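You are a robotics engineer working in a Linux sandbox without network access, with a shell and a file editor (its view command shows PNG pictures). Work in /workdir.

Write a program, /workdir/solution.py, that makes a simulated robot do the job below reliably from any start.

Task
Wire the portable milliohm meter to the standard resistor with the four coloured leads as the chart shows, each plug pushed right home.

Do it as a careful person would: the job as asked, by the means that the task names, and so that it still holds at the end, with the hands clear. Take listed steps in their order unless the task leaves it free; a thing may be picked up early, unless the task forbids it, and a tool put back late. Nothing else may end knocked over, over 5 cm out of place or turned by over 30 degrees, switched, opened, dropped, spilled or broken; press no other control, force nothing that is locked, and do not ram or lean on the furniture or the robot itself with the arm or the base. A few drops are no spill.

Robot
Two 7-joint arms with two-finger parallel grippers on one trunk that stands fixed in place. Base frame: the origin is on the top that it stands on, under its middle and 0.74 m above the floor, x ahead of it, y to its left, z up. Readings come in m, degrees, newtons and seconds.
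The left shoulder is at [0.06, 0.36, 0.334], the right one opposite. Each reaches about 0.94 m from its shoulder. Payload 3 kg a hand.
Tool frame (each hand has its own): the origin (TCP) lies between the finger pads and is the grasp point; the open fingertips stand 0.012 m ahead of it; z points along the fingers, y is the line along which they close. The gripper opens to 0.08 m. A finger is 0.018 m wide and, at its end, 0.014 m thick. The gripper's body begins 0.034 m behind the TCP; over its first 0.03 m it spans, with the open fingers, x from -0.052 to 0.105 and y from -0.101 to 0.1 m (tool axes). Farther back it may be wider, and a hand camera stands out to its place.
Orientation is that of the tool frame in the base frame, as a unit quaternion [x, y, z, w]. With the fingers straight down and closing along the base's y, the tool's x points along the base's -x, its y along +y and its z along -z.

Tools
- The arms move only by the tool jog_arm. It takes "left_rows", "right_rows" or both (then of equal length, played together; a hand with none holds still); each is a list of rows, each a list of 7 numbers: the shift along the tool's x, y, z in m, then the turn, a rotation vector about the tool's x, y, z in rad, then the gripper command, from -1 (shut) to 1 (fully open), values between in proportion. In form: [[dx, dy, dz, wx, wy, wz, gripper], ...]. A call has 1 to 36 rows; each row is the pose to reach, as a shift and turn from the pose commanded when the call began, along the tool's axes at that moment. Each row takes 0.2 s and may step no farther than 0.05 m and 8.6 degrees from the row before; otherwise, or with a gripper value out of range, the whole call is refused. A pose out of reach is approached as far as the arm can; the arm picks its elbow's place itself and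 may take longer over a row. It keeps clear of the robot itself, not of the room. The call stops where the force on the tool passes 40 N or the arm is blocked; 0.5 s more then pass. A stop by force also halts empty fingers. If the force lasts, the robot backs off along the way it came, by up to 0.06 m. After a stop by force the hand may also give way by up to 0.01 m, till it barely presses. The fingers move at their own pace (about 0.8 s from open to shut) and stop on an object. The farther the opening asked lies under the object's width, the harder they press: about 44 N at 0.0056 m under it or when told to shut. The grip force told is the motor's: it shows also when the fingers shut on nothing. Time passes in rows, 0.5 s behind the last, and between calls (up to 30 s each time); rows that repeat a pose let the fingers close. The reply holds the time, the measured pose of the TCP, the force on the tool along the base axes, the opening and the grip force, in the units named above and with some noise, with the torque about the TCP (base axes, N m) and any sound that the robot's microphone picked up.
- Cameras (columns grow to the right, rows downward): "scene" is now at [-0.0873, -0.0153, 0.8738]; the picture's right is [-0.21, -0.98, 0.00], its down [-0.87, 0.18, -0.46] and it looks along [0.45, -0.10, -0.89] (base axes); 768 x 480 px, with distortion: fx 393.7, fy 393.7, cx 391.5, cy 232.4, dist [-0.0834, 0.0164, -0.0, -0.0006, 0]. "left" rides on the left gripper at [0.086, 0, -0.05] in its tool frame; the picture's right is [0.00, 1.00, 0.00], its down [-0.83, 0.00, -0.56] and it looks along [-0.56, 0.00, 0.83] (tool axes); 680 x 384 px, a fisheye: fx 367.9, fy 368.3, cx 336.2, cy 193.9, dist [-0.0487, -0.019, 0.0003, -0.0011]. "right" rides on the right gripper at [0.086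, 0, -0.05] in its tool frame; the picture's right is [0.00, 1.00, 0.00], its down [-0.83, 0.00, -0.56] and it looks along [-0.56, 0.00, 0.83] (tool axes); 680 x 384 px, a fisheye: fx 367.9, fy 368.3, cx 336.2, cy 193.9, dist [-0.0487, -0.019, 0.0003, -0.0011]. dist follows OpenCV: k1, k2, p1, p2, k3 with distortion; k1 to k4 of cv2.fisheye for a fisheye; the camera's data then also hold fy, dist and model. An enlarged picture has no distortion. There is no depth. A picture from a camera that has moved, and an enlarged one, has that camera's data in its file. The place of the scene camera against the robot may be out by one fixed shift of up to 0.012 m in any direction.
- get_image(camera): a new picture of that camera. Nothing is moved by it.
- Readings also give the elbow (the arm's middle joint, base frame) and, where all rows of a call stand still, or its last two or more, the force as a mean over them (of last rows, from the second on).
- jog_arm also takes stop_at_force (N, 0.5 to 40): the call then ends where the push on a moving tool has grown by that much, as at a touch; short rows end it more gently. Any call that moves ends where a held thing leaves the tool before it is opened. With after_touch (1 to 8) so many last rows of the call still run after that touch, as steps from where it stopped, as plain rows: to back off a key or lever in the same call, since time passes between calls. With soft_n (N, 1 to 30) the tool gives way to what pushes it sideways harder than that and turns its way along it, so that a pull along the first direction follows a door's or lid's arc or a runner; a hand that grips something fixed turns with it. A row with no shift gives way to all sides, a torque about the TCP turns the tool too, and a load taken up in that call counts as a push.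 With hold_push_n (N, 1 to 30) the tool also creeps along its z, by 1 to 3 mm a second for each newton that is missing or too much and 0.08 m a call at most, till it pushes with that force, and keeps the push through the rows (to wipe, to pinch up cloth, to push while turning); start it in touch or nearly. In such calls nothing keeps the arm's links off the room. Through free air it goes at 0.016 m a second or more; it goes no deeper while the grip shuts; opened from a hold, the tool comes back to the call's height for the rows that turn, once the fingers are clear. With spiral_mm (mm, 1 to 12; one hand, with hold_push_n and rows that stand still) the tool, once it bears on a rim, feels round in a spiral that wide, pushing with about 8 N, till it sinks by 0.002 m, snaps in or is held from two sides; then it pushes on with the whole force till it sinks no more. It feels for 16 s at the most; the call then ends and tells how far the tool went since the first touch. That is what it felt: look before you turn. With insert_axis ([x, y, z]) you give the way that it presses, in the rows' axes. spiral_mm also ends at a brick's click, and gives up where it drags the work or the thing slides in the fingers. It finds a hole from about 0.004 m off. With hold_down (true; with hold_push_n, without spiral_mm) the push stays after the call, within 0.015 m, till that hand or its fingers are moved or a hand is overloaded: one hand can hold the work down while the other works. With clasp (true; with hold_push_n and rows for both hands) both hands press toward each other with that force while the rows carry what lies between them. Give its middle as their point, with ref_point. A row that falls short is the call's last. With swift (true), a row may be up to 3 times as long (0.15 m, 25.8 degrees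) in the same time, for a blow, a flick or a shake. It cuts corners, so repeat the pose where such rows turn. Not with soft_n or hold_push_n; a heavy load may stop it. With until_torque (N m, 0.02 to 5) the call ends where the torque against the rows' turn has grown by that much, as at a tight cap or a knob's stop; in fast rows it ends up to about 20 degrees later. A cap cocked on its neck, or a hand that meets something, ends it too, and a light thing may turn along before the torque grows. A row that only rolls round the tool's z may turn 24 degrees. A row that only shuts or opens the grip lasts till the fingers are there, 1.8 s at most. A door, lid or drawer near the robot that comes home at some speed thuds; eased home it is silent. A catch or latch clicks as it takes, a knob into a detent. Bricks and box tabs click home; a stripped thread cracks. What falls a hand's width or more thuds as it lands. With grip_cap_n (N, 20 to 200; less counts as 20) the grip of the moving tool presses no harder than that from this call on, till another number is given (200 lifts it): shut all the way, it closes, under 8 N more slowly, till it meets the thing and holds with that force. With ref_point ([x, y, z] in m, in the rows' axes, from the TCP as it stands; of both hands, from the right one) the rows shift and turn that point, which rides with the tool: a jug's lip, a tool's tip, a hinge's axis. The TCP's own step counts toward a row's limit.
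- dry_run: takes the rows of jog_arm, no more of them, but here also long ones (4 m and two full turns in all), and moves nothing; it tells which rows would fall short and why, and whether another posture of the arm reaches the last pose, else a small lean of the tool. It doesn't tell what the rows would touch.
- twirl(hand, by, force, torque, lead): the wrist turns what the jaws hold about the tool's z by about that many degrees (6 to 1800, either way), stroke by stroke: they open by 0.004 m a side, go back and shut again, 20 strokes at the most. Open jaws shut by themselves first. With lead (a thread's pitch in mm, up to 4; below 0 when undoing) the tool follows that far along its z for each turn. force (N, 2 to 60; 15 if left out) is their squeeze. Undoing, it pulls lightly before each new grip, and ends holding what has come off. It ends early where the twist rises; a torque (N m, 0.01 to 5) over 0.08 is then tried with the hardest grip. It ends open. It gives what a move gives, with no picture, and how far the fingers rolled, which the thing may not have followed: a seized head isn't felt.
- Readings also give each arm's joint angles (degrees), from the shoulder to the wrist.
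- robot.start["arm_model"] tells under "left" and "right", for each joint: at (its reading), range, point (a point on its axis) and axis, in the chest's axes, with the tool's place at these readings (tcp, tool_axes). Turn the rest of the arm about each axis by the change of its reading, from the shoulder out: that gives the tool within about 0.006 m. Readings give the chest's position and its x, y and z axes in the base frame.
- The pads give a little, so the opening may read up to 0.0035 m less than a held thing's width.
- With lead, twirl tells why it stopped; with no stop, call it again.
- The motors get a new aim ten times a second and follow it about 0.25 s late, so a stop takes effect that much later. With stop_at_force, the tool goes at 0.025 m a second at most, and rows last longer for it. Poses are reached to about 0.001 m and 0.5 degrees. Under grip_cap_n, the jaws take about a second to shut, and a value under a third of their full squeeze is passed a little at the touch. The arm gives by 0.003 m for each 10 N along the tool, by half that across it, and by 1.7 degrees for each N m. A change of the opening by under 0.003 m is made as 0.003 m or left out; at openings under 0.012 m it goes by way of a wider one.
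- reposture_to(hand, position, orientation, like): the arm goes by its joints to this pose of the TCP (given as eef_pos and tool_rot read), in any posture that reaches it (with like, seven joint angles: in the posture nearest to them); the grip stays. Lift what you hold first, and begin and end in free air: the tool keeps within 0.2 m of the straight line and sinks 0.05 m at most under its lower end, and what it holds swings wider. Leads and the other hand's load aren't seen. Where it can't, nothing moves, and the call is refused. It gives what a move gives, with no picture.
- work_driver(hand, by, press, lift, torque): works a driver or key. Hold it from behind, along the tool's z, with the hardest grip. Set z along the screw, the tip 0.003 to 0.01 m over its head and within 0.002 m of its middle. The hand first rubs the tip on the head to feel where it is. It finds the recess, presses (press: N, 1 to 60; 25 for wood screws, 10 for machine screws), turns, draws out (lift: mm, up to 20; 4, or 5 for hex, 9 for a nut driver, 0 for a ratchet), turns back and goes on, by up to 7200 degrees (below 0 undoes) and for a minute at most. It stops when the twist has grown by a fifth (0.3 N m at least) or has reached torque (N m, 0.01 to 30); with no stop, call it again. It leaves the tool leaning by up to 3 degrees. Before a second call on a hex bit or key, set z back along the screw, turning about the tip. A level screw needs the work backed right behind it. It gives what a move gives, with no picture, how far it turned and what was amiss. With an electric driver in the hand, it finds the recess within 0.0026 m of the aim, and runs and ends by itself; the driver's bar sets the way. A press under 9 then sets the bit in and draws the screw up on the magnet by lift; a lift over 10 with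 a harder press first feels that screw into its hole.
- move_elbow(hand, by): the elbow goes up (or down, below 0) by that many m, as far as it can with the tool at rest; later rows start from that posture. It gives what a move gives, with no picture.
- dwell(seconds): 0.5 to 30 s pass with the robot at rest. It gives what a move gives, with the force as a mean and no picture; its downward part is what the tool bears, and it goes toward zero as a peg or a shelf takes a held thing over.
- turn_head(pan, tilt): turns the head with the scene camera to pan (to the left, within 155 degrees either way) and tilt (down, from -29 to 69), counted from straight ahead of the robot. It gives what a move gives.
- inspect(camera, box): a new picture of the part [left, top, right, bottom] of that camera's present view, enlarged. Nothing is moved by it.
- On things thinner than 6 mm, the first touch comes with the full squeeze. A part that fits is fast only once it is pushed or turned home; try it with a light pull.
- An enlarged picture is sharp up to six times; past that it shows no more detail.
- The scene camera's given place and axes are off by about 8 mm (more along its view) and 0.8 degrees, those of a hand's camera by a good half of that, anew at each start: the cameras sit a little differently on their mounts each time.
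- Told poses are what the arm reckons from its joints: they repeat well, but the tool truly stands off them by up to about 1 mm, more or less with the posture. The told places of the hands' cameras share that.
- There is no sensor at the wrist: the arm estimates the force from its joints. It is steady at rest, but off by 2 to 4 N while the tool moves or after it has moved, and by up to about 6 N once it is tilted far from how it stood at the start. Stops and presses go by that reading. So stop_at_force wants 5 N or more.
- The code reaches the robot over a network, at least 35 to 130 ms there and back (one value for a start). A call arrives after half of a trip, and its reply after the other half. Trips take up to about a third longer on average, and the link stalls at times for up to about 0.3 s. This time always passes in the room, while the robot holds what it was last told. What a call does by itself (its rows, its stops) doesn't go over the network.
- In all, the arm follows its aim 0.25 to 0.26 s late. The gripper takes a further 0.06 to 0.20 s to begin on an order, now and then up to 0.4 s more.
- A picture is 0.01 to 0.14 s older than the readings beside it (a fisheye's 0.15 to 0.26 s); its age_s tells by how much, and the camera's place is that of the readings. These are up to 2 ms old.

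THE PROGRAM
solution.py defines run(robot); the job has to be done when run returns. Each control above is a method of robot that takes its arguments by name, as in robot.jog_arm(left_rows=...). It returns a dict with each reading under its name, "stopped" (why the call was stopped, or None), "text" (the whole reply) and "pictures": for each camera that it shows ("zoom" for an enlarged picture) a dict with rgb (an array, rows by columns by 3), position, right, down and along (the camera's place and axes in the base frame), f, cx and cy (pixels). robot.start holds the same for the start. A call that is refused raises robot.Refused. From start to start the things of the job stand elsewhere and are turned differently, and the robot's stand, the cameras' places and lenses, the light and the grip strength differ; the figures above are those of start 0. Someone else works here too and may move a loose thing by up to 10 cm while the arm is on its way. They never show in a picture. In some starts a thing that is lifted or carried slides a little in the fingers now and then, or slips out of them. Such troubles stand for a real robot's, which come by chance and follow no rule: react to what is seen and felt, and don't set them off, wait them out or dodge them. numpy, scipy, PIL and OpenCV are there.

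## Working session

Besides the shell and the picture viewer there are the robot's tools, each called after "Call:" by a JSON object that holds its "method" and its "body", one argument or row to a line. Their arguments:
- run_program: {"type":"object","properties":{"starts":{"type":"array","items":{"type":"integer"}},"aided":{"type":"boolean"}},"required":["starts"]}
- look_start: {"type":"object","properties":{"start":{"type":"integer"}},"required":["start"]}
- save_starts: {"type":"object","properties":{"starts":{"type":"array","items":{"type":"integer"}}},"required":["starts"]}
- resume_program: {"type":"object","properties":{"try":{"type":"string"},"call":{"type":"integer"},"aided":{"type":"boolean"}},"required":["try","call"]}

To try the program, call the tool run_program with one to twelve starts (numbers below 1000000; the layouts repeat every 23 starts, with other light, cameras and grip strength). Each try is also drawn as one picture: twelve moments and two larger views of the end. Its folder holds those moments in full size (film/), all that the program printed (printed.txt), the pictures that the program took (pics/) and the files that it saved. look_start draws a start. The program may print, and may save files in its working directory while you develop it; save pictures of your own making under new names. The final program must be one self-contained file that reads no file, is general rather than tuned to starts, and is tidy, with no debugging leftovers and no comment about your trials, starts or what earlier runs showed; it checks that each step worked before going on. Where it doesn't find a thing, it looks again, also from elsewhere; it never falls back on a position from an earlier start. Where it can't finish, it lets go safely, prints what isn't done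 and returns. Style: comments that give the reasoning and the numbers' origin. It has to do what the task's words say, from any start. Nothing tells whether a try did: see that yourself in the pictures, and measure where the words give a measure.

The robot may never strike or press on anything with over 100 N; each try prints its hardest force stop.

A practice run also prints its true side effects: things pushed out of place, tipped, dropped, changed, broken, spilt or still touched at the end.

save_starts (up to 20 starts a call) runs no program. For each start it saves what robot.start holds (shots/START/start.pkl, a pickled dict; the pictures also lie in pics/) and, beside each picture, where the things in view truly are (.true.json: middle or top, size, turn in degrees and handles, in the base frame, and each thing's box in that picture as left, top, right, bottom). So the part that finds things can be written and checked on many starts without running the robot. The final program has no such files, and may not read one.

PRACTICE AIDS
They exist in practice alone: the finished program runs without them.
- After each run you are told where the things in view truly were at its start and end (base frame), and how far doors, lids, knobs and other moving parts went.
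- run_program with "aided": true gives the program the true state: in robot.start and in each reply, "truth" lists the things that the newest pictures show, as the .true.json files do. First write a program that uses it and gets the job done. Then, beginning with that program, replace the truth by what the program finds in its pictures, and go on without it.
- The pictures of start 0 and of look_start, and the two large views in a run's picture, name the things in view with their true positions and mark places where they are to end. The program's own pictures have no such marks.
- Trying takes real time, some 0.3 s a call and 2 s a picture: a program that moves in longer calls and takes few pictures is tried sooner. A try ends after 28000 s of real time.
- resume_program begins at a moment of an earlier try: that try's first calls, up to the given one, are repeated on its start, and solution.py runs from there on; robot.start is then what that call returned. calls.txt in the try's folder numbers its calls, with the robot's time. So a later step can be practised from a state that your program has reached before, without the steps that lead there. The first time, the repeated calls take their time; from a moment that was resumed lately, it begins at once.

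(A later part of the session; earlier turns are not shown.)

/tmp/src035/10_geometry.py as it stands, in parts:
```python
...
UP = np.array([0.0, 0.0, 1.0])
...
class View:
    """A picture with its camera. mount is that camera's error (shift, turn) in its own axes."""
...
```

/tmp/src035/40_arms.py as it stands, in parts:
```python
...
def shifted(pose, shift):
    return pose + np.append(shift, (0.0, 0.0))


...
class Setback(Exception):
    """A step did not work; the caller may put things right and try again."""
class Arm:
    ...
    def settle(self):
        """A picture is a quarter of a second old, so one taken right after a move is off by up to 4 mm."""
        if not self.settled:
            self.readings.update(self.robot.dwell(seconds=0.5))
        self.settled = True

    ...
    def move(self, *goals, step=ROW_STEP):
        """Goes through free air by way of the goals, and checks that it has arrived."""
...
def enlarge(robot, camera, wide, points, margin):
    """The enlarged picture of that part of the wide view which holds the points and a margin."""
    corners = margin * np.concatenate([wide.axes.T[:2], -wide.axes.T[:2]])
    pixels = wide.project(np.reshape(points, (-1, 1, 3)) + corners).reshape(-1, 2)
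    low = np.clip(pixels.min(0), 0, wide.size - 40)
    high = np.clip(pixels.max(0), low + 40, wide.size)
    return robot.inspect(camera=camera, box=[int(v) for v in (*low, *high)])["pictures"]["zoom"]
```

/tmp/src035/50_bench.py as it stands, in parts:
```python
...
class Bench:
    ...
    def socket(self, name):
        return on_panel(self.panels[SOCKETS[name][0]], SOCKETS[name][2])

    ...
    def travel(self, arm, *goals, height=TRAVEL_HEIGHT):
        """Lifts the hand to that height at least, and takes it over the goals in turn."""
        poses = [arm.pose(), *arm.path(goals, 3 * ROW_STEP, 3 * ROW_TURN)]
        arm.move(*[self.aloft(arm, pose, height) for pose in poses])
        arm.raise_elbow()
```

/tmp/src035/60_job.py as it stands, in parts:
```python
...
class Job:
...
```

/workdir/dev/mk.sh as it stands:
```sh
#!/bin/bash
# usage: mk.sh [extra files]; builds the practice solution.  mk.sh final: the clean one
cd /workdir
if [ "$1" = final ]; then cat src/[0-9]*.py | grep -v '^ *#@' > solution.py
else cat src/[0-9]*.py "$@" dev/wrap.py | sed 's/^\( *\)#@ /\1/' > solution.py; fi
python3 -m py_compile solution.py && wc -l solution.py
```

View /tmp/m.png

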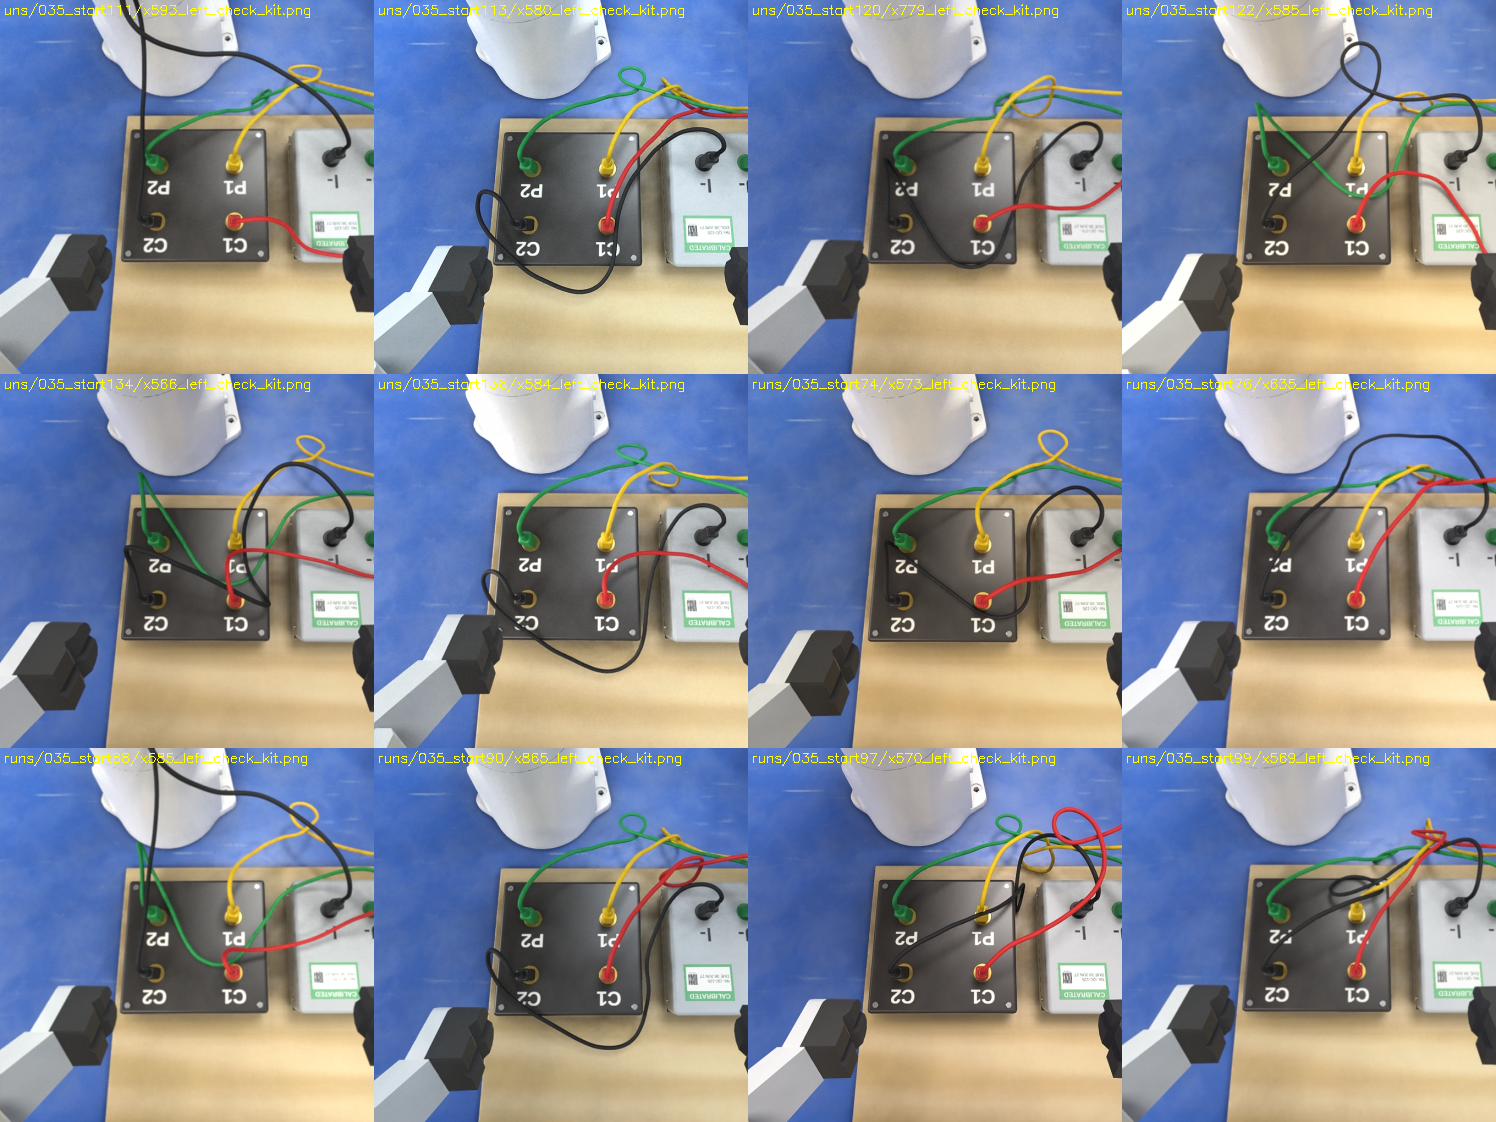

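```bash
cd /workdir; cat > /tmp/exp3.py <<'E'

ORDER = ("green", "yellow", "black")
old_second = Job.carry_second
ROUND = []
def carry_second(self, arm, socket, twin, end):
    old_second(self, arm, socket, twin, end)
    if NOW[0] != 'black': return
    k = self.bench.kit; yaw = end[3]
    def show(tag):
        arm.move(end); arm.move(shifted(end, -0.04*UP), step=0.012)
        arm.settle()
        enlarge(arm.robot, 'scene', View(arm.robot.start['pictures']['scene']), np.array([0.2, -0.22, 0.08]), 0.2)
        for t in SPY.truth or []:
            if t['name'].startswith('black test'):
                print('DRAPE', len(ROUND), tag, (1000*(np.array(t['centre'])-[k[0],k[1],0])).round().astype(int).tolist(), (1000*(np.array(t['corners'])-[k[0],k[1],0])).round().astype(int).tolist(), [(int(p['centre'][1]<-0.3), int(p['yaw'])) for p in SPY.truth if p['name'].startswith('black ban')])
        arm.move(end)
    show(0)
    self.bench.travel(arm, np.array([socket[0]-0.06, socket[1]+0.13, 0.18, yaw, -40.0]), end, height=0.18)
    show(1)
    ROUND.append(0)
    if len(ROUND) < 3: raise Setback('again')
Job.carry_second = carry_second
E
bash dev/mk.sh /tmp/exp3.py
```

```text
1626 solution.py
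```

Call:
{"method": "run_program", "body": {
  "starts": [42,88,111,122,134,19,76,99,120,136],
  "aided": true
}}

```text
start 42: the program ran to its end; ended at 856 s after 543 calls; force stops 0; side effects: none; picture: runs/036_start42/film.png
truly, at the start (base frame, m): yellow test lead middle [0.235, 0.134, 0.003]; yellow banana plug middle [0.111, 0.227, 0.006], turned -119.0 degrees; yellow banana plug middle [0.091, 0.192, 0.006], turned -119.0 degrees; red test lead middle [0.42, 0.209, 0.003]; red banana plug middle [0.312, 0.252, 0.006], turned -129.0 degrees; red banana plug middle [0.287, 0.221, 0.006], turned -128.0 degrees; black test lead middle [0.24, -0.647, 0.003]; black banana plug middle [0.107, -0.592, 0.006], turned -123.0 degrees; black banana plug middle [0.085, -0.626, 0.006], turned -123.0 degrees; green test lead middle [0.35, -0.762, 0.003]; green banana plug middle [0.227, -0.669, 0.006], turned -120.0 degrees; green banana plug middle [0.207, -0.704, 0.006], turned -120.0 degrees; wiring chart middle [0.589, -0.15, 0.133], turned -90.0 degrees; portable milliohm meter middle [0.267, -0.1, 0.04], turned -90.0 degrees; notebook middle [0.585, 0.255, 0.007], turned 2.0 degrees; four-wire kit board middle [0.322, -0.19, 0.006], turned -90.0 degrees
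truly, at the end (base frame, m): yellow test lead middle [0.166, -0.175, 0.084]; yellow banana plug middle [0.232, -0.078, 0.075], turned 94.0 degrees; yellow banana plug middle [0.239, -0.27, 0.075], turned 87.0 degrees; red test lead middle [0.42, 0.209, 0.003]; red banana plug middle [0.312, 0.252, 0.006], turned -129.0 degrees; red banana plug middle [0.287, 0.221, 0.006], turned -129.0 degrees; black test lead middle [0.306, -0.276, 0.075]; black banana plug middle [0.233, -0.168, 0.075], turned 90.0 degrees; black banana plug middle [0.297, -0.35, 0.075], turned 91.0 degrees; green test lead middle [0.184, -0.232, 0.084]; green banana plug middle [0.239, -0.35, 0.075], turned 84.0 degrees; green banana plug middle [0.232, -0.123, 0.075], turned -88.0 degrees
truly, parts that move: tumble drum turns from 0 (shut) to 360 (open) degrees: 0 at the start, 0 to 0 on the way, 0 at the end

start 88: the program ran to its end; ended at 956 s after 652 calls; force stops 0; side effects: none; picture: runs/036_start88/film.png
truly, at the start (base frame, m): yellow test lead middle [0.235, 0.134, 0.003]; yellow banana plug middle [0.111, 0.227, 0.006], turned -119.0 degrees; yellow banana plug middle [0.091, 0.192, 0.006], turned -119.0 degrees; red test lead middle [0.42, 0.209, 0.003]; red banana plug middle [0.312, 0.252, 0.006], turned -129.0 degrees; red banana plug middle [0.287, 0.221, 0.006], turned -128.0 degrees; black test lead middle [0.24, -0.647, 0.003]; black banana plug middle [0.107, -0.592, 0.006], turned -123.0 degrees; black banana plug middle [0.085, -0.626, 0.006], turned -123.0 degrees; green test lead middle [0.35, -0.762, 0.003]; green banana plug middle [0.227, -0.669, 0.006], turned -120.0 degrees; green banana plug middle [0.207, -0.704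, 0.006], turned -120.0 degrees; wiring chart middle [0.589, -0.15, 0.133], turned -90.0 degrees; standard resistor middle [0.267, -0.31, 0.04], turned -90.0 degrees; portable milliohm meter middle [0.267, -0.1, 0.04], turned -90.0 degrees; four-wire kit board middle [0.322, -0.19, 0.006], turned -90.0 degrees
truly, at the end (base frame, m): yellow test lead middle [0.179, -0.184, 0.084]; yellow banana plug middle [0.239, -0.27, 0.075], turned -94.0 degrees; yellow banana plug middle [0.232, -0.078, 0.075], turned 95.0 degrees; red test lead middle [0.42, 0.209, 0.003]; red banana plug middle [0.312, 0.252, 0.006], turned -129.0 degrees; red banana plug middle [0.287, 0.221, 0.006], turned -128.0 degrees; black test lead middle [0.309, -0.288, 0.093]; black banana plug middle [0.297, -0.35, 0.075], turned 91.0 degrees; black banana plug middle [0.232, -0.168, 0.075], turned -90.0 degrees; green test lead middle [0.208, -0.244, 0.095]; green banana plug middle [0.239, -0.35, 0.075], turned 91.0 degrees; green banana plug middle [0.232, -0.123, 0.075], turned 1.0 degrees
truly, parts that move: tumble drum turns from 0 (shut) to 360 (open) degrees: 0 at the start, 0 to 0 on the way, 0 at the end

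start 111: the program ran to its end; ended at 2102 s after 1529 calls; force stops 0; side effects: none; picture: runs/036_start111/film.png
truly, at the start (base frame, m): yellow test lead middle [0.235, 0.134, 0.003]; yellow banana plug middle [0.111, 0.227, 0.006], turned -119.0 degrees; yellow banana plug middle [0.091, 0.192, 0.006], turned -119.0 degrees; red test lead middle [0.42, 0.209, 0.003]; red banana plug middle [0.312, 0.252, 0.006], turned -129.0 degrees; red banana plug middle [0.287, 0.221, 0.006], turned -128.0 degrees; black test lead middle [0.24, -0.647, 0.003]; black banana plug middle [0.107, -0.592, 0.006], turned -123.0 degrees; black banana plug middle [0.085, -0.626, 0.006], turned -123.0 degrees; green test lead middle [0.35, -0.762, 0.003]; green banana plug middle [0.227, -0.669, 0.006], turned -120.0 degrees; green banana plug middle [0.207, -0.704, 0.006], turned -120.0 degrees; wiring chart middle [0.589, -0.15, 0.133], turned -90.0 degrees; standard resistor middle [0.267, -0.31, 0.04], turned -90.0 degrees; portable milliohm meter middle [0.267, -0.1, 0.04], turned -90.0 degrees; four-wire kit board middle [0.322, -0.19, 0.006], turned -90.0 degrees
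truly, at the end (base frame, m): yellow test lead middle [0.165, -0.181, 0.085]; yellow banana plug middle [0.232, -0.078, 0.075], turned 96.0 degrees; yellow banana plug middle [0.239, -0.27, 0.075], turned -94.0 degrees; red test lead middle [0.419, 0.207, 0.003]; red banana plug middle [0.312, 0.253, 0.006], turned -128.0 degrees; red banana plug middle [0.272, 0.195, 0.006], turned -116.0 degrees; black test lead middle [0.319, -0.279, 0.089]; black banana plug middle [0.297, -0.35, 0.075], turned 90.0 degrees; black banana plug middle [0.232, -0.167, 0.075], turned 180.0 degrees; green test lead middle [0.229, -0.264, 0.091]; green banana plug middle [0.239, -0.35, 0.075], turned 91.0 degrees; green banana plug middle [0.232, -0.123, 0.075], turned -177.0 degrees
truly, parts that move: tumble drum turns from 0 (shut) to 360 (open) degrees: 0 at the start, 0 to 0 on the way, 0 at the end; drum hatch turns from 0 (shut) to 110 (open) degrees: 0 at the start, 0 to 0 on the way, 0 at the end

start 122: the program ran to its end; ended at 824 s after 509 calls; force stops 0; side effects: none; picture: runs/036_start122/film.png
truly, at the start (base frame, m): yellow test lead middle [0.407, 0.351, 0.003]; yellow banana plug middle [0.26, 0.3, 0.006], turned -63.0 degrees; yellow banana plug middle [0.278, 0.264, 0.006], turned -63.0 degrees; red test lead middle [0.236, 0.225, 0.003]; red banana plug middle [0.081, 0.229, 0.006], turned -84.0 degrees; red banana plug middle [0.085, 0.189, 0.006], turned -84.0 degrees; black test lead middle [0.246, -0.664, 0.003]; black banana plug middle [0.14, -0.554, 0.006], turned -124.0 degrees; black banana plug middle [0.107, -0.59, 0.006], turned -117.0 degrees; green test lead middle [0.293, -0.642, 0.004]; green banana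 plug middle [0.143, -0.636, 0.006], turned -78.0 degrees; green banana plug middle [0.139, -0.681, 0.006], turned -87.0 degrees; wiring chart middle [0.589, -0.15, 0.133], turned -90.0 degrees; portable milliohm meter middle [0.267, -0.1, 0.04], turned -90.0 degrees
truly, at the end (base frame, m): yellow test lead middle [0.179, -0.194, 0.114]; yellow banana plug middle [0.239, -0.27, 0.075], turned -93.0 degrees; yellow banana plug middle [0.232, -0.078, 0.075], turned 95.0 degrees; red test lead middle [0.236, 0.226, 0.003]; red banana plug middle [0.08, 0.229, 0.006], turned -85.0 degrees; red banana plug middle [0.085, 0.189, 0.006], turned -84.0 degrees; black test lead middle [0.304, -0.276, 0.074]; black banana plug middle [0.232, -0.167, 0.075], turned 36.0 degrees; black banana plug middle [0.297, -0.35, 0.075], turned 91.0 degrees; green test lead middle [0.181, -0.23, 0.082]; green banana plug middle [0.239, -0.35, 0.075], turned 83.0 degrees; green banana plug middle [0.232, -0.123, 0.075], turned -89.0 degrees
truly, parts that move: tumble drum turns from 0 (shut) to 360 (open) degrees: 0 at the start, 0 to 0 on the way, 0 at the end

start 134: the program ran to its end; ended at 931 s after 578 calls; force stops 0; side effects: none; picture: runs/036_start134/film.png
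truly, at the start (base frame, m): yellow test lead middle [0.235, 0.134, 0.003]; yellow banana plug middle [0.111, 0.227, 0.006], turned -119.0 degrees; yellow banana plug middle [0.091, 0.192, 0.006], turned -119.0 degrees; red test lead middle [0.42, 0.209, 0.003]; red banana plug middle [0.312, 0.252, 0.006], turned -129.0 degrees; red banana plug middle [0.287, 0.221, 0.006], turned -128.0 degrees; black test lead middle [0.24, -0.647, 0.003]; black banana plug middle [0.107, -0.592, 0.006], turned -123.0 degrees; black banana plug middle [0.085, -0.626, 0.006], turned -123.0 degrees; green test lead middle [0.35, -0.762, 0.003]; green banana plug middle [0.227, -0.669, 0.006], turned -120.0 degrees; green banana plug middle [0.207, -0.704, 0.006], turned -120.0 degrees; wiring chart middle [0.589, -0.15, 0.133], turned -90.0 degrees; portable milliohm meter middle [0.267, -0.1, 0.04], turned -90.0 degrees; four-wire kit board middle [0.322, -0.19, 0.006], turned -90.0 degrees
truly, at the end (base frame, m): yellow test lead middle [0.164, -0.18, 0.085]; yellow banana plug middle [0.232, -0.078, 0.075], turned 96.0 degrees; yellow banana plug middle [0.239, -0.27, 0.075], turned 176.0 degrees; red test lead middle [0.42, 0.209, 0.003]; red banana plug middle [0.312, 0.252, 0.006], turned -129.0 degrees; red banana plug middle [0.287, 0.221, 0.006], turned -128.0 degrees; black test lead middle [0.314, -0.294, 0.113]; black banana plug middle [0.297, -0.35, 0.075], turned 91.0 degrees; black banana plug middle [0.232, -0.168, 0.075], turned -179.0 degrees; green test lead middle [0.184, -0.232, 0.084]; green banana plug middle [0.239, -0.35, 0.075], turned 82.0 degrees; green banana plug middle [0.232, -0.123, 0.075], turned -87.0 degrees
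truly, parts that move: tumble drum turns from 0 (shut) to 360 (open) degrees: 0 at the start, 0 to 0 on the way, 0 at the end

start 19: the program ran to its end; ended at 950 s after 570 calls; force stops 0; side effects: none; picture: runs/036_start19/film.png
truly, at the start (base frame, m): yellow test lead middle [0.235, 0.134, 0.003]; yellow banana plug middle [0.111, 0.227, 0.006], turned -119.0 degrees; yellow banana plug middle [0.091, 0.192, 0.006], turned -119.0 degrees; red test lead middle [0.42, 0.209, 0.003]; red banana plug middle [0.312, 0.252, 0.006], turned -129.0 degrees; red banana plug middle [0.287, 0.221, 0.006], turned -128.0 degrees; black test lead middle [0.24, -0.647, 0.003]; black banana plug middle [0.107, -0.592, 0.006], turned -123.0 degrees; black banana plug middle [0.085, -0.626, 0.006], turned -123.0 degrees; green test lead middle [0.35, -0.762, 0.003]; green banana plug middle [0.227, -0.669, 0.006], turned -120.0 degrees; green banana plug middle [0.207, -0.704, 0.006], turned -120.0 degrees; standard resistor middle [0.267, -0.31, 0.04], turned -90.0 degrees; wiring chart middle [0.589, -0.15, 0.133], turned -90.0 degrees; four-wire kit board middle [0.322, -0.19, 0.006], turned -90.0 degrees; portable milliohm meter middle [0.267, -0.1, 0.04], turned -90.0 degrees
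truly, at the end (base frame, m): yellow test lead middle [0.252, -0.153, 0.088]; yellow banana plug middle [0.239, -0.27, 0.075], turned -3.0 degrees; yellow banana plug middle [0.232, -0.078, 0.075], turned 86.0 degrees; red test lead middle [0.419, 0.208, 0.003]; red banana plug middle [0.312, 0.252, 0.006], turned -132.0 degrees; red banana plug middle [0.287, 0.221, 0.006], turned -129.0 degrees; black test lead middle [0.314, -0.294, 0.112]; black banana plug middle [0.297, -0.35, 0.075], turned 91.0 degrees; black banana plug middle [0.232, -0.167, 0.075], turned -180.0 degrees; green test lead middle [0.184, -0.233, 0.084]; green banana plug middle [0.239, -0.35, 0.075], turned 84.0 degrees; green banana plug middle [0.232, -0.123, 0.075], turned -86.0 degrees
truly, parts that move: tumble drum turns from 0 (shut) to 360 (open) degrees: 0 at the start, 0 to 0 on the way, 0 at the end

start 76: the program ran to its end; ended at 836 s after 519 calls; force stops 0; side effects: none; picture: runs/036_start76/film.png
truly, at the start (base frame, m): yellow test lead middle [0.407, 0.351, 0.003]; yellow banana plug middle [0.26, 0.3, 0.006], turned -63.0 degrees; yellow banana plug middle [0.278, 0.264, 0.006], turned -63.0 degrees; red test lead middle [0.236, 0.225, 0.003]; red banana plug middle [0.081, 0.229, 0.006], turned -84.0 degrees; red banana plug middle [0.085, 0.189, 0.006], turned -84.0 degrees; black test lead middle [0.246, -0.664, 0.003]; black banana plug middle [0.139, -0.554, 0.006], turned -124.0 degrees; black banana plug middle [0.107, -0.59, 0.006], turned -117.0 degrees; green test lead middle [0.293, -0.642, 0.004]; green banana plug middle [0.142, -0.636, 0.006], turned -78.0 degrees; green banana plug middle [0.139, -0.681, 0.006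], turned -87.0 degrees; wiring chart middle [0.589, -0.15, 0.133], turned -90.0 degrees; portable milliohm meter middle [0.267, -0.1, 0.04], turned -90.0 degrees; notebook middle [0.585, 0.255, 0.007], turned 2.0 degrees; four-wire kit board middle [0.322, -0.19, 0.006], turned -90.0 degrees
truly, at the end (base frame, m): yellow test lead middle [0.173, -0.183, 0.078]; yellow banana plug middle [0.239, -0.27, 0.075], turned 86.0 degrees; yellow banana plug middle [0.232, -0.078, 0.075], turned 95.0 degrees; red test lead middle [0.235, 0.229, 0.003]; red banana plug middle [0.08, 0.229, 0.006], turned -85.0 degrees; red banana plug middle [0.085, 0.189, 0.006], turned -84.0 degrees; black test lead middle [0.25, -0.247, 0.09]; black banana plug middle [0.232, -0.167, 0.075], turned 119.0 degrees; black banana plug middle [0.297, -0.35, 0.075], turned 90.0 degrees; green test lead middle [0.184, -0.23, 0.084]; green banana plug middle [0.239, -0.35, 0.075], turned 83.0 degrees; green banana plug middle [0.232, -0.123, 0.075], turned -86.0 degrees
truly, parts that move: tumble drum turns from 0 (shut) to 360 (open) degrees: 0 at the start, 0 to 0 on the way, 0 at the end

start 99: the program ran to its end; ended at 859 s after 542 calls; force stops 0; side effects: none; picture: runs/036_start99/film.png
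truly, at the start (base frame, m): yellow test lead middle [0.407, 0.351, 0.003]; yellow banana plug middle [0.26, 0.3, 0.006], turned -63.0 degrees; yellow banana plug middle [0.278, 0.264, 0.006], turned -63.0 degrees; red test lead middle [0.236, 0.225, 0.003]; red banana plug middle [0.081, 0.229, 0.006], turned -84.0 degrees; red banana plug middle [0.085, 0.189, 0.006], turned -84.0 degrees; black test lead middle [0.246, -0.664, 0.003]; black banana plug middle [0.14, -0.554, 0.006], turned -124.0 degrees; black banana plug middle [0.107, -0.59, 0.006], turned -117.0 degrees; green test lead middle [0.293, -0.642, 0.004]; green banana plug middle [0.143, -0.636, 0.006], turned -78.0 degrees; green banana plug middle [0.139, -0.681, 0.006], turned -87.0 degrees; wiring chart middle [0.589, -0.15, 0.133], turned -90.0 degrees; notebook middle [0.585, 0.255, 0.007], turned 2.0 degrees; portable milliohm meter middle [0.267, -0.1, 0.04], turned -90.0 degrees; four-wire kit board middle [0.322, -0.19, 0.006], turned -90.0 degrees
truly, at the end (base frame, m): yellow test lead middle [0.178, -0.195, 0.115]; yellow banana plug middle [0.239, -0.27, 0.075], turned -92.0 degrees; yellow banana plug middle [0.232, -0.078, 0.075], turned 95.0 degrees; red test lead middle [0.236, 0.227, 0.003]; red banana plug middle [0.081, 0.229, 0.006], turned -87.0 degrees; red banana plug middle [0.085, 0.189, 0.006], turned -84.0 degrees; black test lead middle [0.243, -0.247, 0.091]; black banana plug middle [0.232, -0.167, 0.075], turned -179.0 degrees; black banana plug middle [0.297, -0.35, 0.075], turned 90.0 degrees; green test lead middle [0.181, -0.229, 0.082]; green banana plug middle [0.239, -0.35, 0.075], turned 82.0 degrees; green banana plug middle [0.232, -0.123, 0.075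], turned -89.0 degrees
truly, parts that move: tumble drum turns from 0 (shut) to 360 (open) degrees: 0 at the start, 0 to 0 on the way, 0 at the end

start 120: the program ran to its end; ended at 1192 s after 762 calls; force stops 1, the hardest at 40 N; side effects: none; picture: runs/036_start120/film.png
truly, at the start (base frame, m): yellow test lead middle [0.235, 0.277, 0.003]; yellow banana plug middle [0.093, 0.215, 0.006], turned -59.0 degrees; yellow banana plug middle [0.114, 0.18, 0.006], turned -59.0 degrees; red test lead middle [0.41, 0.195, 0.003]; red banana plug middle [0.28, 0.254, 0.006], turned -84.0 degrees; red banana plug middle [0.284, 0.214, 0.006], turned -84.0 degrees; black test lead middle [0.331, -0.59, 0.003]; black banana plug middle [0.178, -0.561, 0.006], turned -93.0 degrees; black banana plug middle [0.176, -0.601, 0.006], turned -93.0 degrees; green test lead middle [0.41, -0.679, 0.003]; green banana plug middle [0.262, -0.634, 0.006], turned -99.0 degrees; green banana plug middle [0.255, -0.673, 0.006], turned -99.0 degrees; wiring chart middle [0.591, -0.157, 0.133], turned -89.0 degrees; standard resistor middle [0.267, -0.31, 0.04], turned -90.0 degrees; four-wire kit board middle [0.322, -0.19, 0.006], turned -90.0 degrees; portable milliohm meter middle [0.267, -0.1, 0.04], turned -90.0 degrees
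truly, at the end (base frame, m): yellow test lead middle [0.178, -0.185, 0.084]; yellow banana plug middle [0.239, -0.27, 0.075], turned -95.0 degrees; yellow banana plug middle [0.232, -0.078, 0.075], turned 101.0 degrees; red test lead middle [0.41, 0.191, 0.003]; red banana plug middle [0.275, 0.227, 0.006], turned -71.0 degrees; red banana plug middle [0.284, 0.214, 0.006], turned -86.0 degrees; black test lead middle [0.298, -0.274, 0.075]; black banana plug middle [0.232, -0.167, 0.075], turned -1.0 degrees; black banana plug middle [0.297, -0.35, 0.075], turned 92.0 degrees; green test lead middle [0.227, -0.26, 0.091]; green banana plug middle [0.239, -0.35, 0.075], turned 92.0 degrees; green banana plug middle [0.232, -0.123, 0.075], turned -175.0 degrees
truly, parts that move: tumble drum turns from 0 (shut) to 360 (open) degrees: 0 at the start, 0 to 0 on the way, 0 at the end

start 136: the program ran to its end; ended at 2074 s after 1535 calls; force stops 0; side effects: kelvin black lead a on the floor; picture: runs/036_start136/film.png
truly, at the start (base frame, m): yellow test lead middle [0.251, 0.188, 0.003]; yellow banana plug middle [0.106, 0.241, 0.006], turned -103.0 degrees; yellow banana plug middle [0.097, 0.202, 0.006], turned -103.0 degrees; red test lead middle [0.328, 0.291, 0.003]; red banana plug middle [0.184, 0.234, 0.007], turned -61.0 degrees; red banana plug middle [0.202, 0.199, 0.006], turned -61.0 degrees; black test lead middle [0.346, -0.614, 0.003]; black banana plug middle [0.204, -0.547, 0.006], turned -104.0 degrees; black banana plug middle [0.195, -0.588, 0.006], turned -106.0 degrees; green test lead middle [0.219, -0.59, 0.003]; green banana plug middle [0.068, -0.629, 0.006], turned -68.0 degrees; green banana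 plug middle [0.084, -0.666, 0.006], turned -68.0 degrees; wiring chart middle [0.589, -0.15, 0.133], turned -90.0 degrees; portable milliohm meter middle [0.267, -0.1, 0.04], turned -90.0 degrees; four-wire kit board middle [0.322, -0.19, 0.006], turned -90.0 degrees
truly, at the end (base frame, m): yellow test lead middle [0.185, -0.19, 0.092]; yellow banana plug middle [0.239, -0.27, 0.075], turned -90.0 degrees; yellow banana plug middle [0.232, -0.078, 0.075], turned 91.0 degrees; red test lead middle [0.321, 0.286, 0.003]; red banana plug middle [0.171, 0.256, 0.006], turned -70.0 degrees; red banana plug middle [0.183, 0.21, 0.006], turned -70.0 degrees; green test lead middle [0.173, -0.233, 0.085]; green banana plug middle [0.232, -0.123, 0.075], turned 1.0 degrees; green banana plug middle [0.239, -0.35, 0.075], turned 87.0 degrees
truly, parts that move: tumble drum turns from 0 (shut) to 360 (open) degrees: 0 at the start, 0 to 0 on the way, 0 at the end; drum hatch turns from 0 (shut) to 110 (open) degrees: 0 at the start, 0 to 0 on the way, 0 at the end
```

```bash
cd /workdir; ls runs | tail -20; grep ^DRAPE runs/036*/printed.txt | cut -c1-260
```

```text
035_start120
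035_start122
035_start134
035_start136
035_start74
035_start76
035_start88
035_start90
035_start97
035_start99
036_start111
036_start120
036_start122
036_start134
036_start136
036_start19
036_start42
036_start76
036_start88
036_start99
runs/036_start111/printed.txt:DRAPE 0 0 [24, -170, 86] [[94, -147, 42], [-34, -68, 136], [-51, -111, 126], [17, -275, 109]] [(1, 89), (0, 159)]
runs/036_start111/printed.txt:DRAPE 0 1 [6, -167, 97] [[49, -229, 80], [-36, -67, 140], [-70, -120, 137], [18, -274, 111]] [(1, 90), (0, 160)]
runs/036_start111/printed.txt:DRAPE 1 0 [25, -169, 84] [[97, -146, 38], [-36, -68, 140], [-50, -110, 123], [17, -272, 106]] [(1, 89), (0, 160)]
runs/036_start111/printed.txt:DRAPE 1 1 [9, -166, 94] [[48, -233, 81], [-36, -67, 138], [-70, -117, 129], [18, -273, 110]] [(1, 90), (0, 160)]
runs/036_start111/printed.txt:DRAPE 2 0 [25, -169, 84] [[98, -145, 39], [-36, -67, 139], [-51, -110, 122], [17, -272, 106]] [(1, 89), (0, 160)]
runs/036_start111/printed.txt:DRAPE 2 1 [20, -168, 83] [[90, -142, 41], [-37, -67, 138], [-55, -111, 117], [17, -273, 106]] [(1, 89), (0, 160)]
runs/036_start120/printed.txt:DRAPE 0 0 [5, -183, 104] [[59, -233, 73], [-38, -66, 153], [-66, -82, 149], [8, -292, 106]] [(0, -20), (1, 90)]
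runs/036_start120/printed.txt:DRAPE 0 1 [21, -176, 98] [[79, -215, 64], [-39, -67, 152], [-59, -80, 149], [16, -284, 109]] [(0, -20), (1, 90)]
runs/036_start120/printed.txt:DRAPE 1 0 [21, -171, 94] [[76, -211, 64], [-38, -66, 156], [-56, -79, 151], [17, -281, 110]] [(0, -23), (1, 90)]
runs/036_start120/printed.txt:DRAPE 1 1 [22, -170, 91] [[78, -209, 61], [-40, -66, 155], [-55, -78, 153], [21, -280, 110]] [(0, -21), (1, 91)]
runs/036_start120/printed.txt:DRAPE 2 0 [24, -171, 90] [[79, -209, 60], [-36, -67, 155], [-52, -78, 153], [21, -280, 109]] [(0, -22), (1, 91)]
runs/036_start120/printed.txt:DRAPE 2 1 [24, -170, 89] [[79, -208, 58], [-37, -67, 154], [-52, -78, 152], [23, -280, 109]] [(0, -22), (1, 91)]
runs/036_start120/printed.txt:DRAPE 3 0 [30, -174, 88] [[82, -212, 55], [-33, -69, 151], [-39, -74, 161], [22, -280, 109]] [(0, 10), (1, 91)]
runs/036_start120/printed.txt:DRAPE 3 1 [25, -170, 88] [[78, -210, 60], [-34, -69, 155], [-49, -80, 154], [21, -278, 112]] [(0, -22), (1, 91)]
runs/036_start120/printed.txt:DRAPE 4 0 [23, -169, 89] [[77, -210, 60], [-38, -68, 155], [-53, -79, 153], [21, -278, 112]] [(0, -22), (1, 91)]
runs/036_start120/printed.txt:DRAPE 4 1 [24, -169, 88] [[78, -209, 60], [-37, -68, 151], [-52, -79, 153], [22, -278, 112]] [(0, -22), (1, 91)]
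runs/036_start120/printed.txt:DRAPE 5 0 [30, -173, 86] [[82, -210, 53], [-33, -69, 136], [-40, -74, 160], [22, -278, 112]] [(0, 11), (1, 91)]
runs/036_start120/printed.txt:DRAPE 5 1 [31, -173, 86] [[82, -211, 52], [-33, -68, 150], [-39, -74, 160], [22, -278, 112]] [(0, 11), (1, 91)]
runs/036_start122/printed.txt:DRAPE 0 0 [15, -186, 102] [[70, -238, 70], [-36, -67, 148], [-57, -79, 154], [8, -293, 106]] [(0, -20), (1, 90)]
runs/036_start122/printed.txt:DRAPE 0 1 [24, -177, 98] [[80, -221, 62], [-37, -67, 148], [-54, -77, 154], [13, -284, 108]] [(0, -20), (1, 91)]
runs/036_start122/printed.txt:DRAPE 1 0 [30, -175, 89] [[80, -218, 59], [-33, -68, 150], [-39, -73, 160], [15, -281, 110]] [(0, 13), (1, 91)]
runs/036_start122/printed.txt:DRAPE 1 1 [30, -174, 89] [[80, -217, 57], [-33, -68, 135], [-39, -73, 160], [17, -281, 110]] [(0, 13), (1, 91)]
runs/036_start122/printed.txt:DRAPE 2 0 [30, -174, 89] [[80, -216, 57], [-34, -68, 136], [-40, -73, 161], [18, -281, 109]] [(0, 17), (1, 91)]
runs/036_start122/printed.txt:DRAPE 2 1 [30, -174, 88] [[81, -216, 56], [-34, -68, 145], [-40, -74, 159], [19, -280, 109]] [(0, 17), (1, 91)]
runs/036_start134/printed.txt:DRAPE 0 0 [-15, -163, 132] [[30, -250, 106], [-35, -67, 136], [-84, -109, 154], [1, -253, 150]] [(1, 90), (0, 69)]
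runs/036_start134/printed.txt:DRAPE 0 1 [-20, -160, 131] [[30, -250, 106], [-36, -67, 136], [-89, -116, 149], [-1, -253, 148]] [(1, 90), (0, 69)]
runs/036_start134/printed.txt:DRAPE 1 0 [20, -179, 128] [[92, -183, 103], [-34, -68, 141], [-53, -116, 145], [8, -259, 158]] [(1, 90), (0, 113)]
runs/036_start134/printed.txt:DRAPE 1 1 [16, -179, 129] [[86, -183, 107], [-34, -68, 141], [-55, -116, 147], [7, -258, 157]] [(1, 91), (0, 113)]
runs/036_start134/printed.txt:DRAPE 2 0 [40, -189, 124] [[114, -219, 99], [-34, -67, 136], [-34, -67, 141], [13, -261, 155]] [(1, 91), (0, 161)]
runs/036_start134/printed.txt:DRAPE 2 1 [40, -188, 124] [[114, -217, 100], [-34, -67, 136], [-34, -67, 146], [12, -259, 155]] [(1, 91), (0, 161)]
runs/036_start19/printed.txt:DRAPE 0 0 [-9, -165, 131] [[30, -250, 106], [-35, -67, 136], [-82, -110, 150], [3, -255, 151]] [(1, 90), (0, 70)]
runs/036_start19/printed.txt:DRAPE 0 1 [-12, -163, 131] [[30, -250, 106], [-35, -67, 140], [-86, -112, 150], [2, -255, 150]] [(1, 90), (0, 70)]
runs/036_start19/printed.txt:DRAPE 1 0 [23, -181, 127] [[97, -187, 103], [-32, -68, 139], [-50, -113, 145], [9, -260, 158]] [(1, 90), (0, 115)]
runs/036_start19/printed.txt:DRAPE 1 1 [19, -181, 128] [[91, -188, 107], [-32, -68, 140], [-52, -117, 145], [7, -259, 157]] [(1, 90), (0, 115)]
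runs/036_start19/printed.txt:DRAPE 2 0 [40, -189, 123] [[115, -216, 89], [-35, -67, 140], [-36, -81, 160], [18, -263, 163]] [(1, 90), (0, 161)]
runs/036_start19/printed.txt:DRAPE 2 1 [40, -189, 123] [[114, -218, 98], [-35, -68, 135], [-35, -68, 144], [12, -260, 155]] [(1, 90), (0, 161)]
runs/036_start42/printed.txt:DRAPE 0 0 [28, -177, 92] [[78, -218, 60], [-37, -68, 133], [-48, -79, 158], [22, -284, 107]] [(0, 70), (1, 90)]
runs/036_start42/printed.txt:DRAPE 0 1 [28, -173, 87] [[64, -245, 77], [-37, -67, 133], [-46, -75, 156], [23, -280, 109]] [(0, 70), (1, 90)]
runs/036_start42/printed.txt:DRAPE 1 0 [30, -174, 86] [[62, -249, 78], [-34, -68, 136], [-37, -73, 158], [21, -279, 112]] [(0, 70), (1, 90)]
runs/036_start42/printed.txt:DRAPE 1 1 [30, -173, 85] [[61, -252, 79], [-34, -68, 135], [-37, -73, 158], [22, -278, 112]] [(0, 70), (1, 90)]
runs/036_start42/printed.txt:DRAPE 2 0 [30, -172, 84] [[61, -251, 79], [-34, -68, 135], [-37, -72, 157], [22, -278, 112]] [(0, 70), (1, 90)]
runs/036_start42/printed.txt:DRAPE 2 1 [30, -173, 84] [[61, -251, 79], [-34, -69, 135], [-36, -74, 158], [23, -278, 112]] [(0, 70), (1, 90)]
runs/036_start76/printed.txt:DRAPE 0 0 [-72, -160, 108] [[31, -250, 106], [-41, -64, 159], [-148, -160, 64], [-137, -184, 64]] [(0, -20), (1, 90)]
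runs/036_start76/printed.txt:DRAPE 0 1 [-72, -160, 109] [[31, -250, 106], [-40, -64, 159], [-149, -158, 63], [-139, -182, 63]] [(0, -20), (1, 90)]
runs/036_start76/printed.txt:DRAPE 1 0 [-35, -145, 96] [[30, -250, 106], [-36, -66, 155], [-73, -102, 153], [14, -250, 129]] [(0, 71), (1, 89)]
runs/036_start76/printed.txt:DRAPE 1 1 [-33, -145, 96] [[30, -250, 106], [-36, -66, 154], [-72, -102, 153], [15, -250, 129]] [(0, 71), (1, 90)]
runs/036_start76/printed.txt:DRAPE 2 0 [26, -145, 90] [[73, -102, 26], [-36, -68, 155], [10, -241, 125], [30, -250, 106]] [(0, 100), (1, 89)]
runs/036_start76/printed.txt:DRAPE 2 1 [-22, -147, 95] [[30, -250, 106], [-35, -66, 156], [-46, -83, 162], [15, -249, 129]] [(0, 100), (1, 90)]
runs/036_start88/printed.txt:DRAPE 0 0 [-86, -158, 148] [[30, -250, 106], [-50, -59, 167], [-130, -75, 132], [-70, -242, 138]] [(1, 90), (0, 160)]
runs/036_start88/printed.txt:DRAPE 0 1 [-86, -158, 144] [[30, -250, 106], [-48, -60, 164], [-127, -78, 119], [-70, -240, 138]] [(1, 90), (0, 160)]
runs/036_start88/printed.txt:DRAPE 1 0 [38, -190, 110] [[79, -262, 103], [-34, -68, 135], [-34, -68, 135], [26, -279, 146]] [(1, 90), (0, -111)]
runs/036_start88/printed.txt:DRAPE 1 1 [39, -185, 108] [[77, -252, 102], [-34, -67, 135], [-34, -67, 139], [23, -274, 147]] [(1, 90), (0, -111)]
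runs/036_start88/printed.txt:DRAPE 2 0 [38, -185, 108] [[76, -252, 101], [-36, -67, 134], [-37, -67, 148], [23, -275, 146]] [(1, 90), (0, -110)]
runs/036_start88/printed.txt:DRAPE 2 1 [38, -184, 108] [[75, -249, 101], [-36, -67, 133], [-36, -67, 138], [22, -273, 147]] [(1, 90), (0, -110)]
runs/036_start99/printed.txt:DRAPE 0 0 [-56, -153, 116] [[32, -250, 106], [-43, -64, 158], [-124, -154, 70], [32, -250, 106]] [(0, -20), (1, 90)]
runs/036_start99/printed.txt:DRAPE 0 1 [-73, -156, 134] [[-37, -67, 135], [-67, -61, 151], [-159, -163, 140], [31, -250, 106]] [(0, -20), (1, 90)]
runs/036_start99/printed.txt:DRAPE 1 0 [-39, -143, 96] [[31, -250, 106], [-36, -66, 155], [-88, -103, 137], [11, -248, 129]] [(0, 70), (1, 89)]
runs/036_start99/printed.txt:DRAPE 1 1 [-40, -144, 96] [[31, -250, 106], [-36, -67, 154], [-88, -106, 139], [11, -248, 129]] [(0, 70), (1, 89)]
runs/036_start99/printed.txt:DRAPE 2 0 [28, -146, 91] [[74, -101, 28], [-34, -69, 141], [10, -241, 126], [31, -250, 106]] [(0, 134), (1, 89)]
runs/036_start99/printed.txt:DRAPE 2 1 [-30, -148, 98] [[31, -250, 106], [-36, -67, 156], [-79, -106, 32], [11, -248, 129]] [(0, 134), (1, 89)]
```

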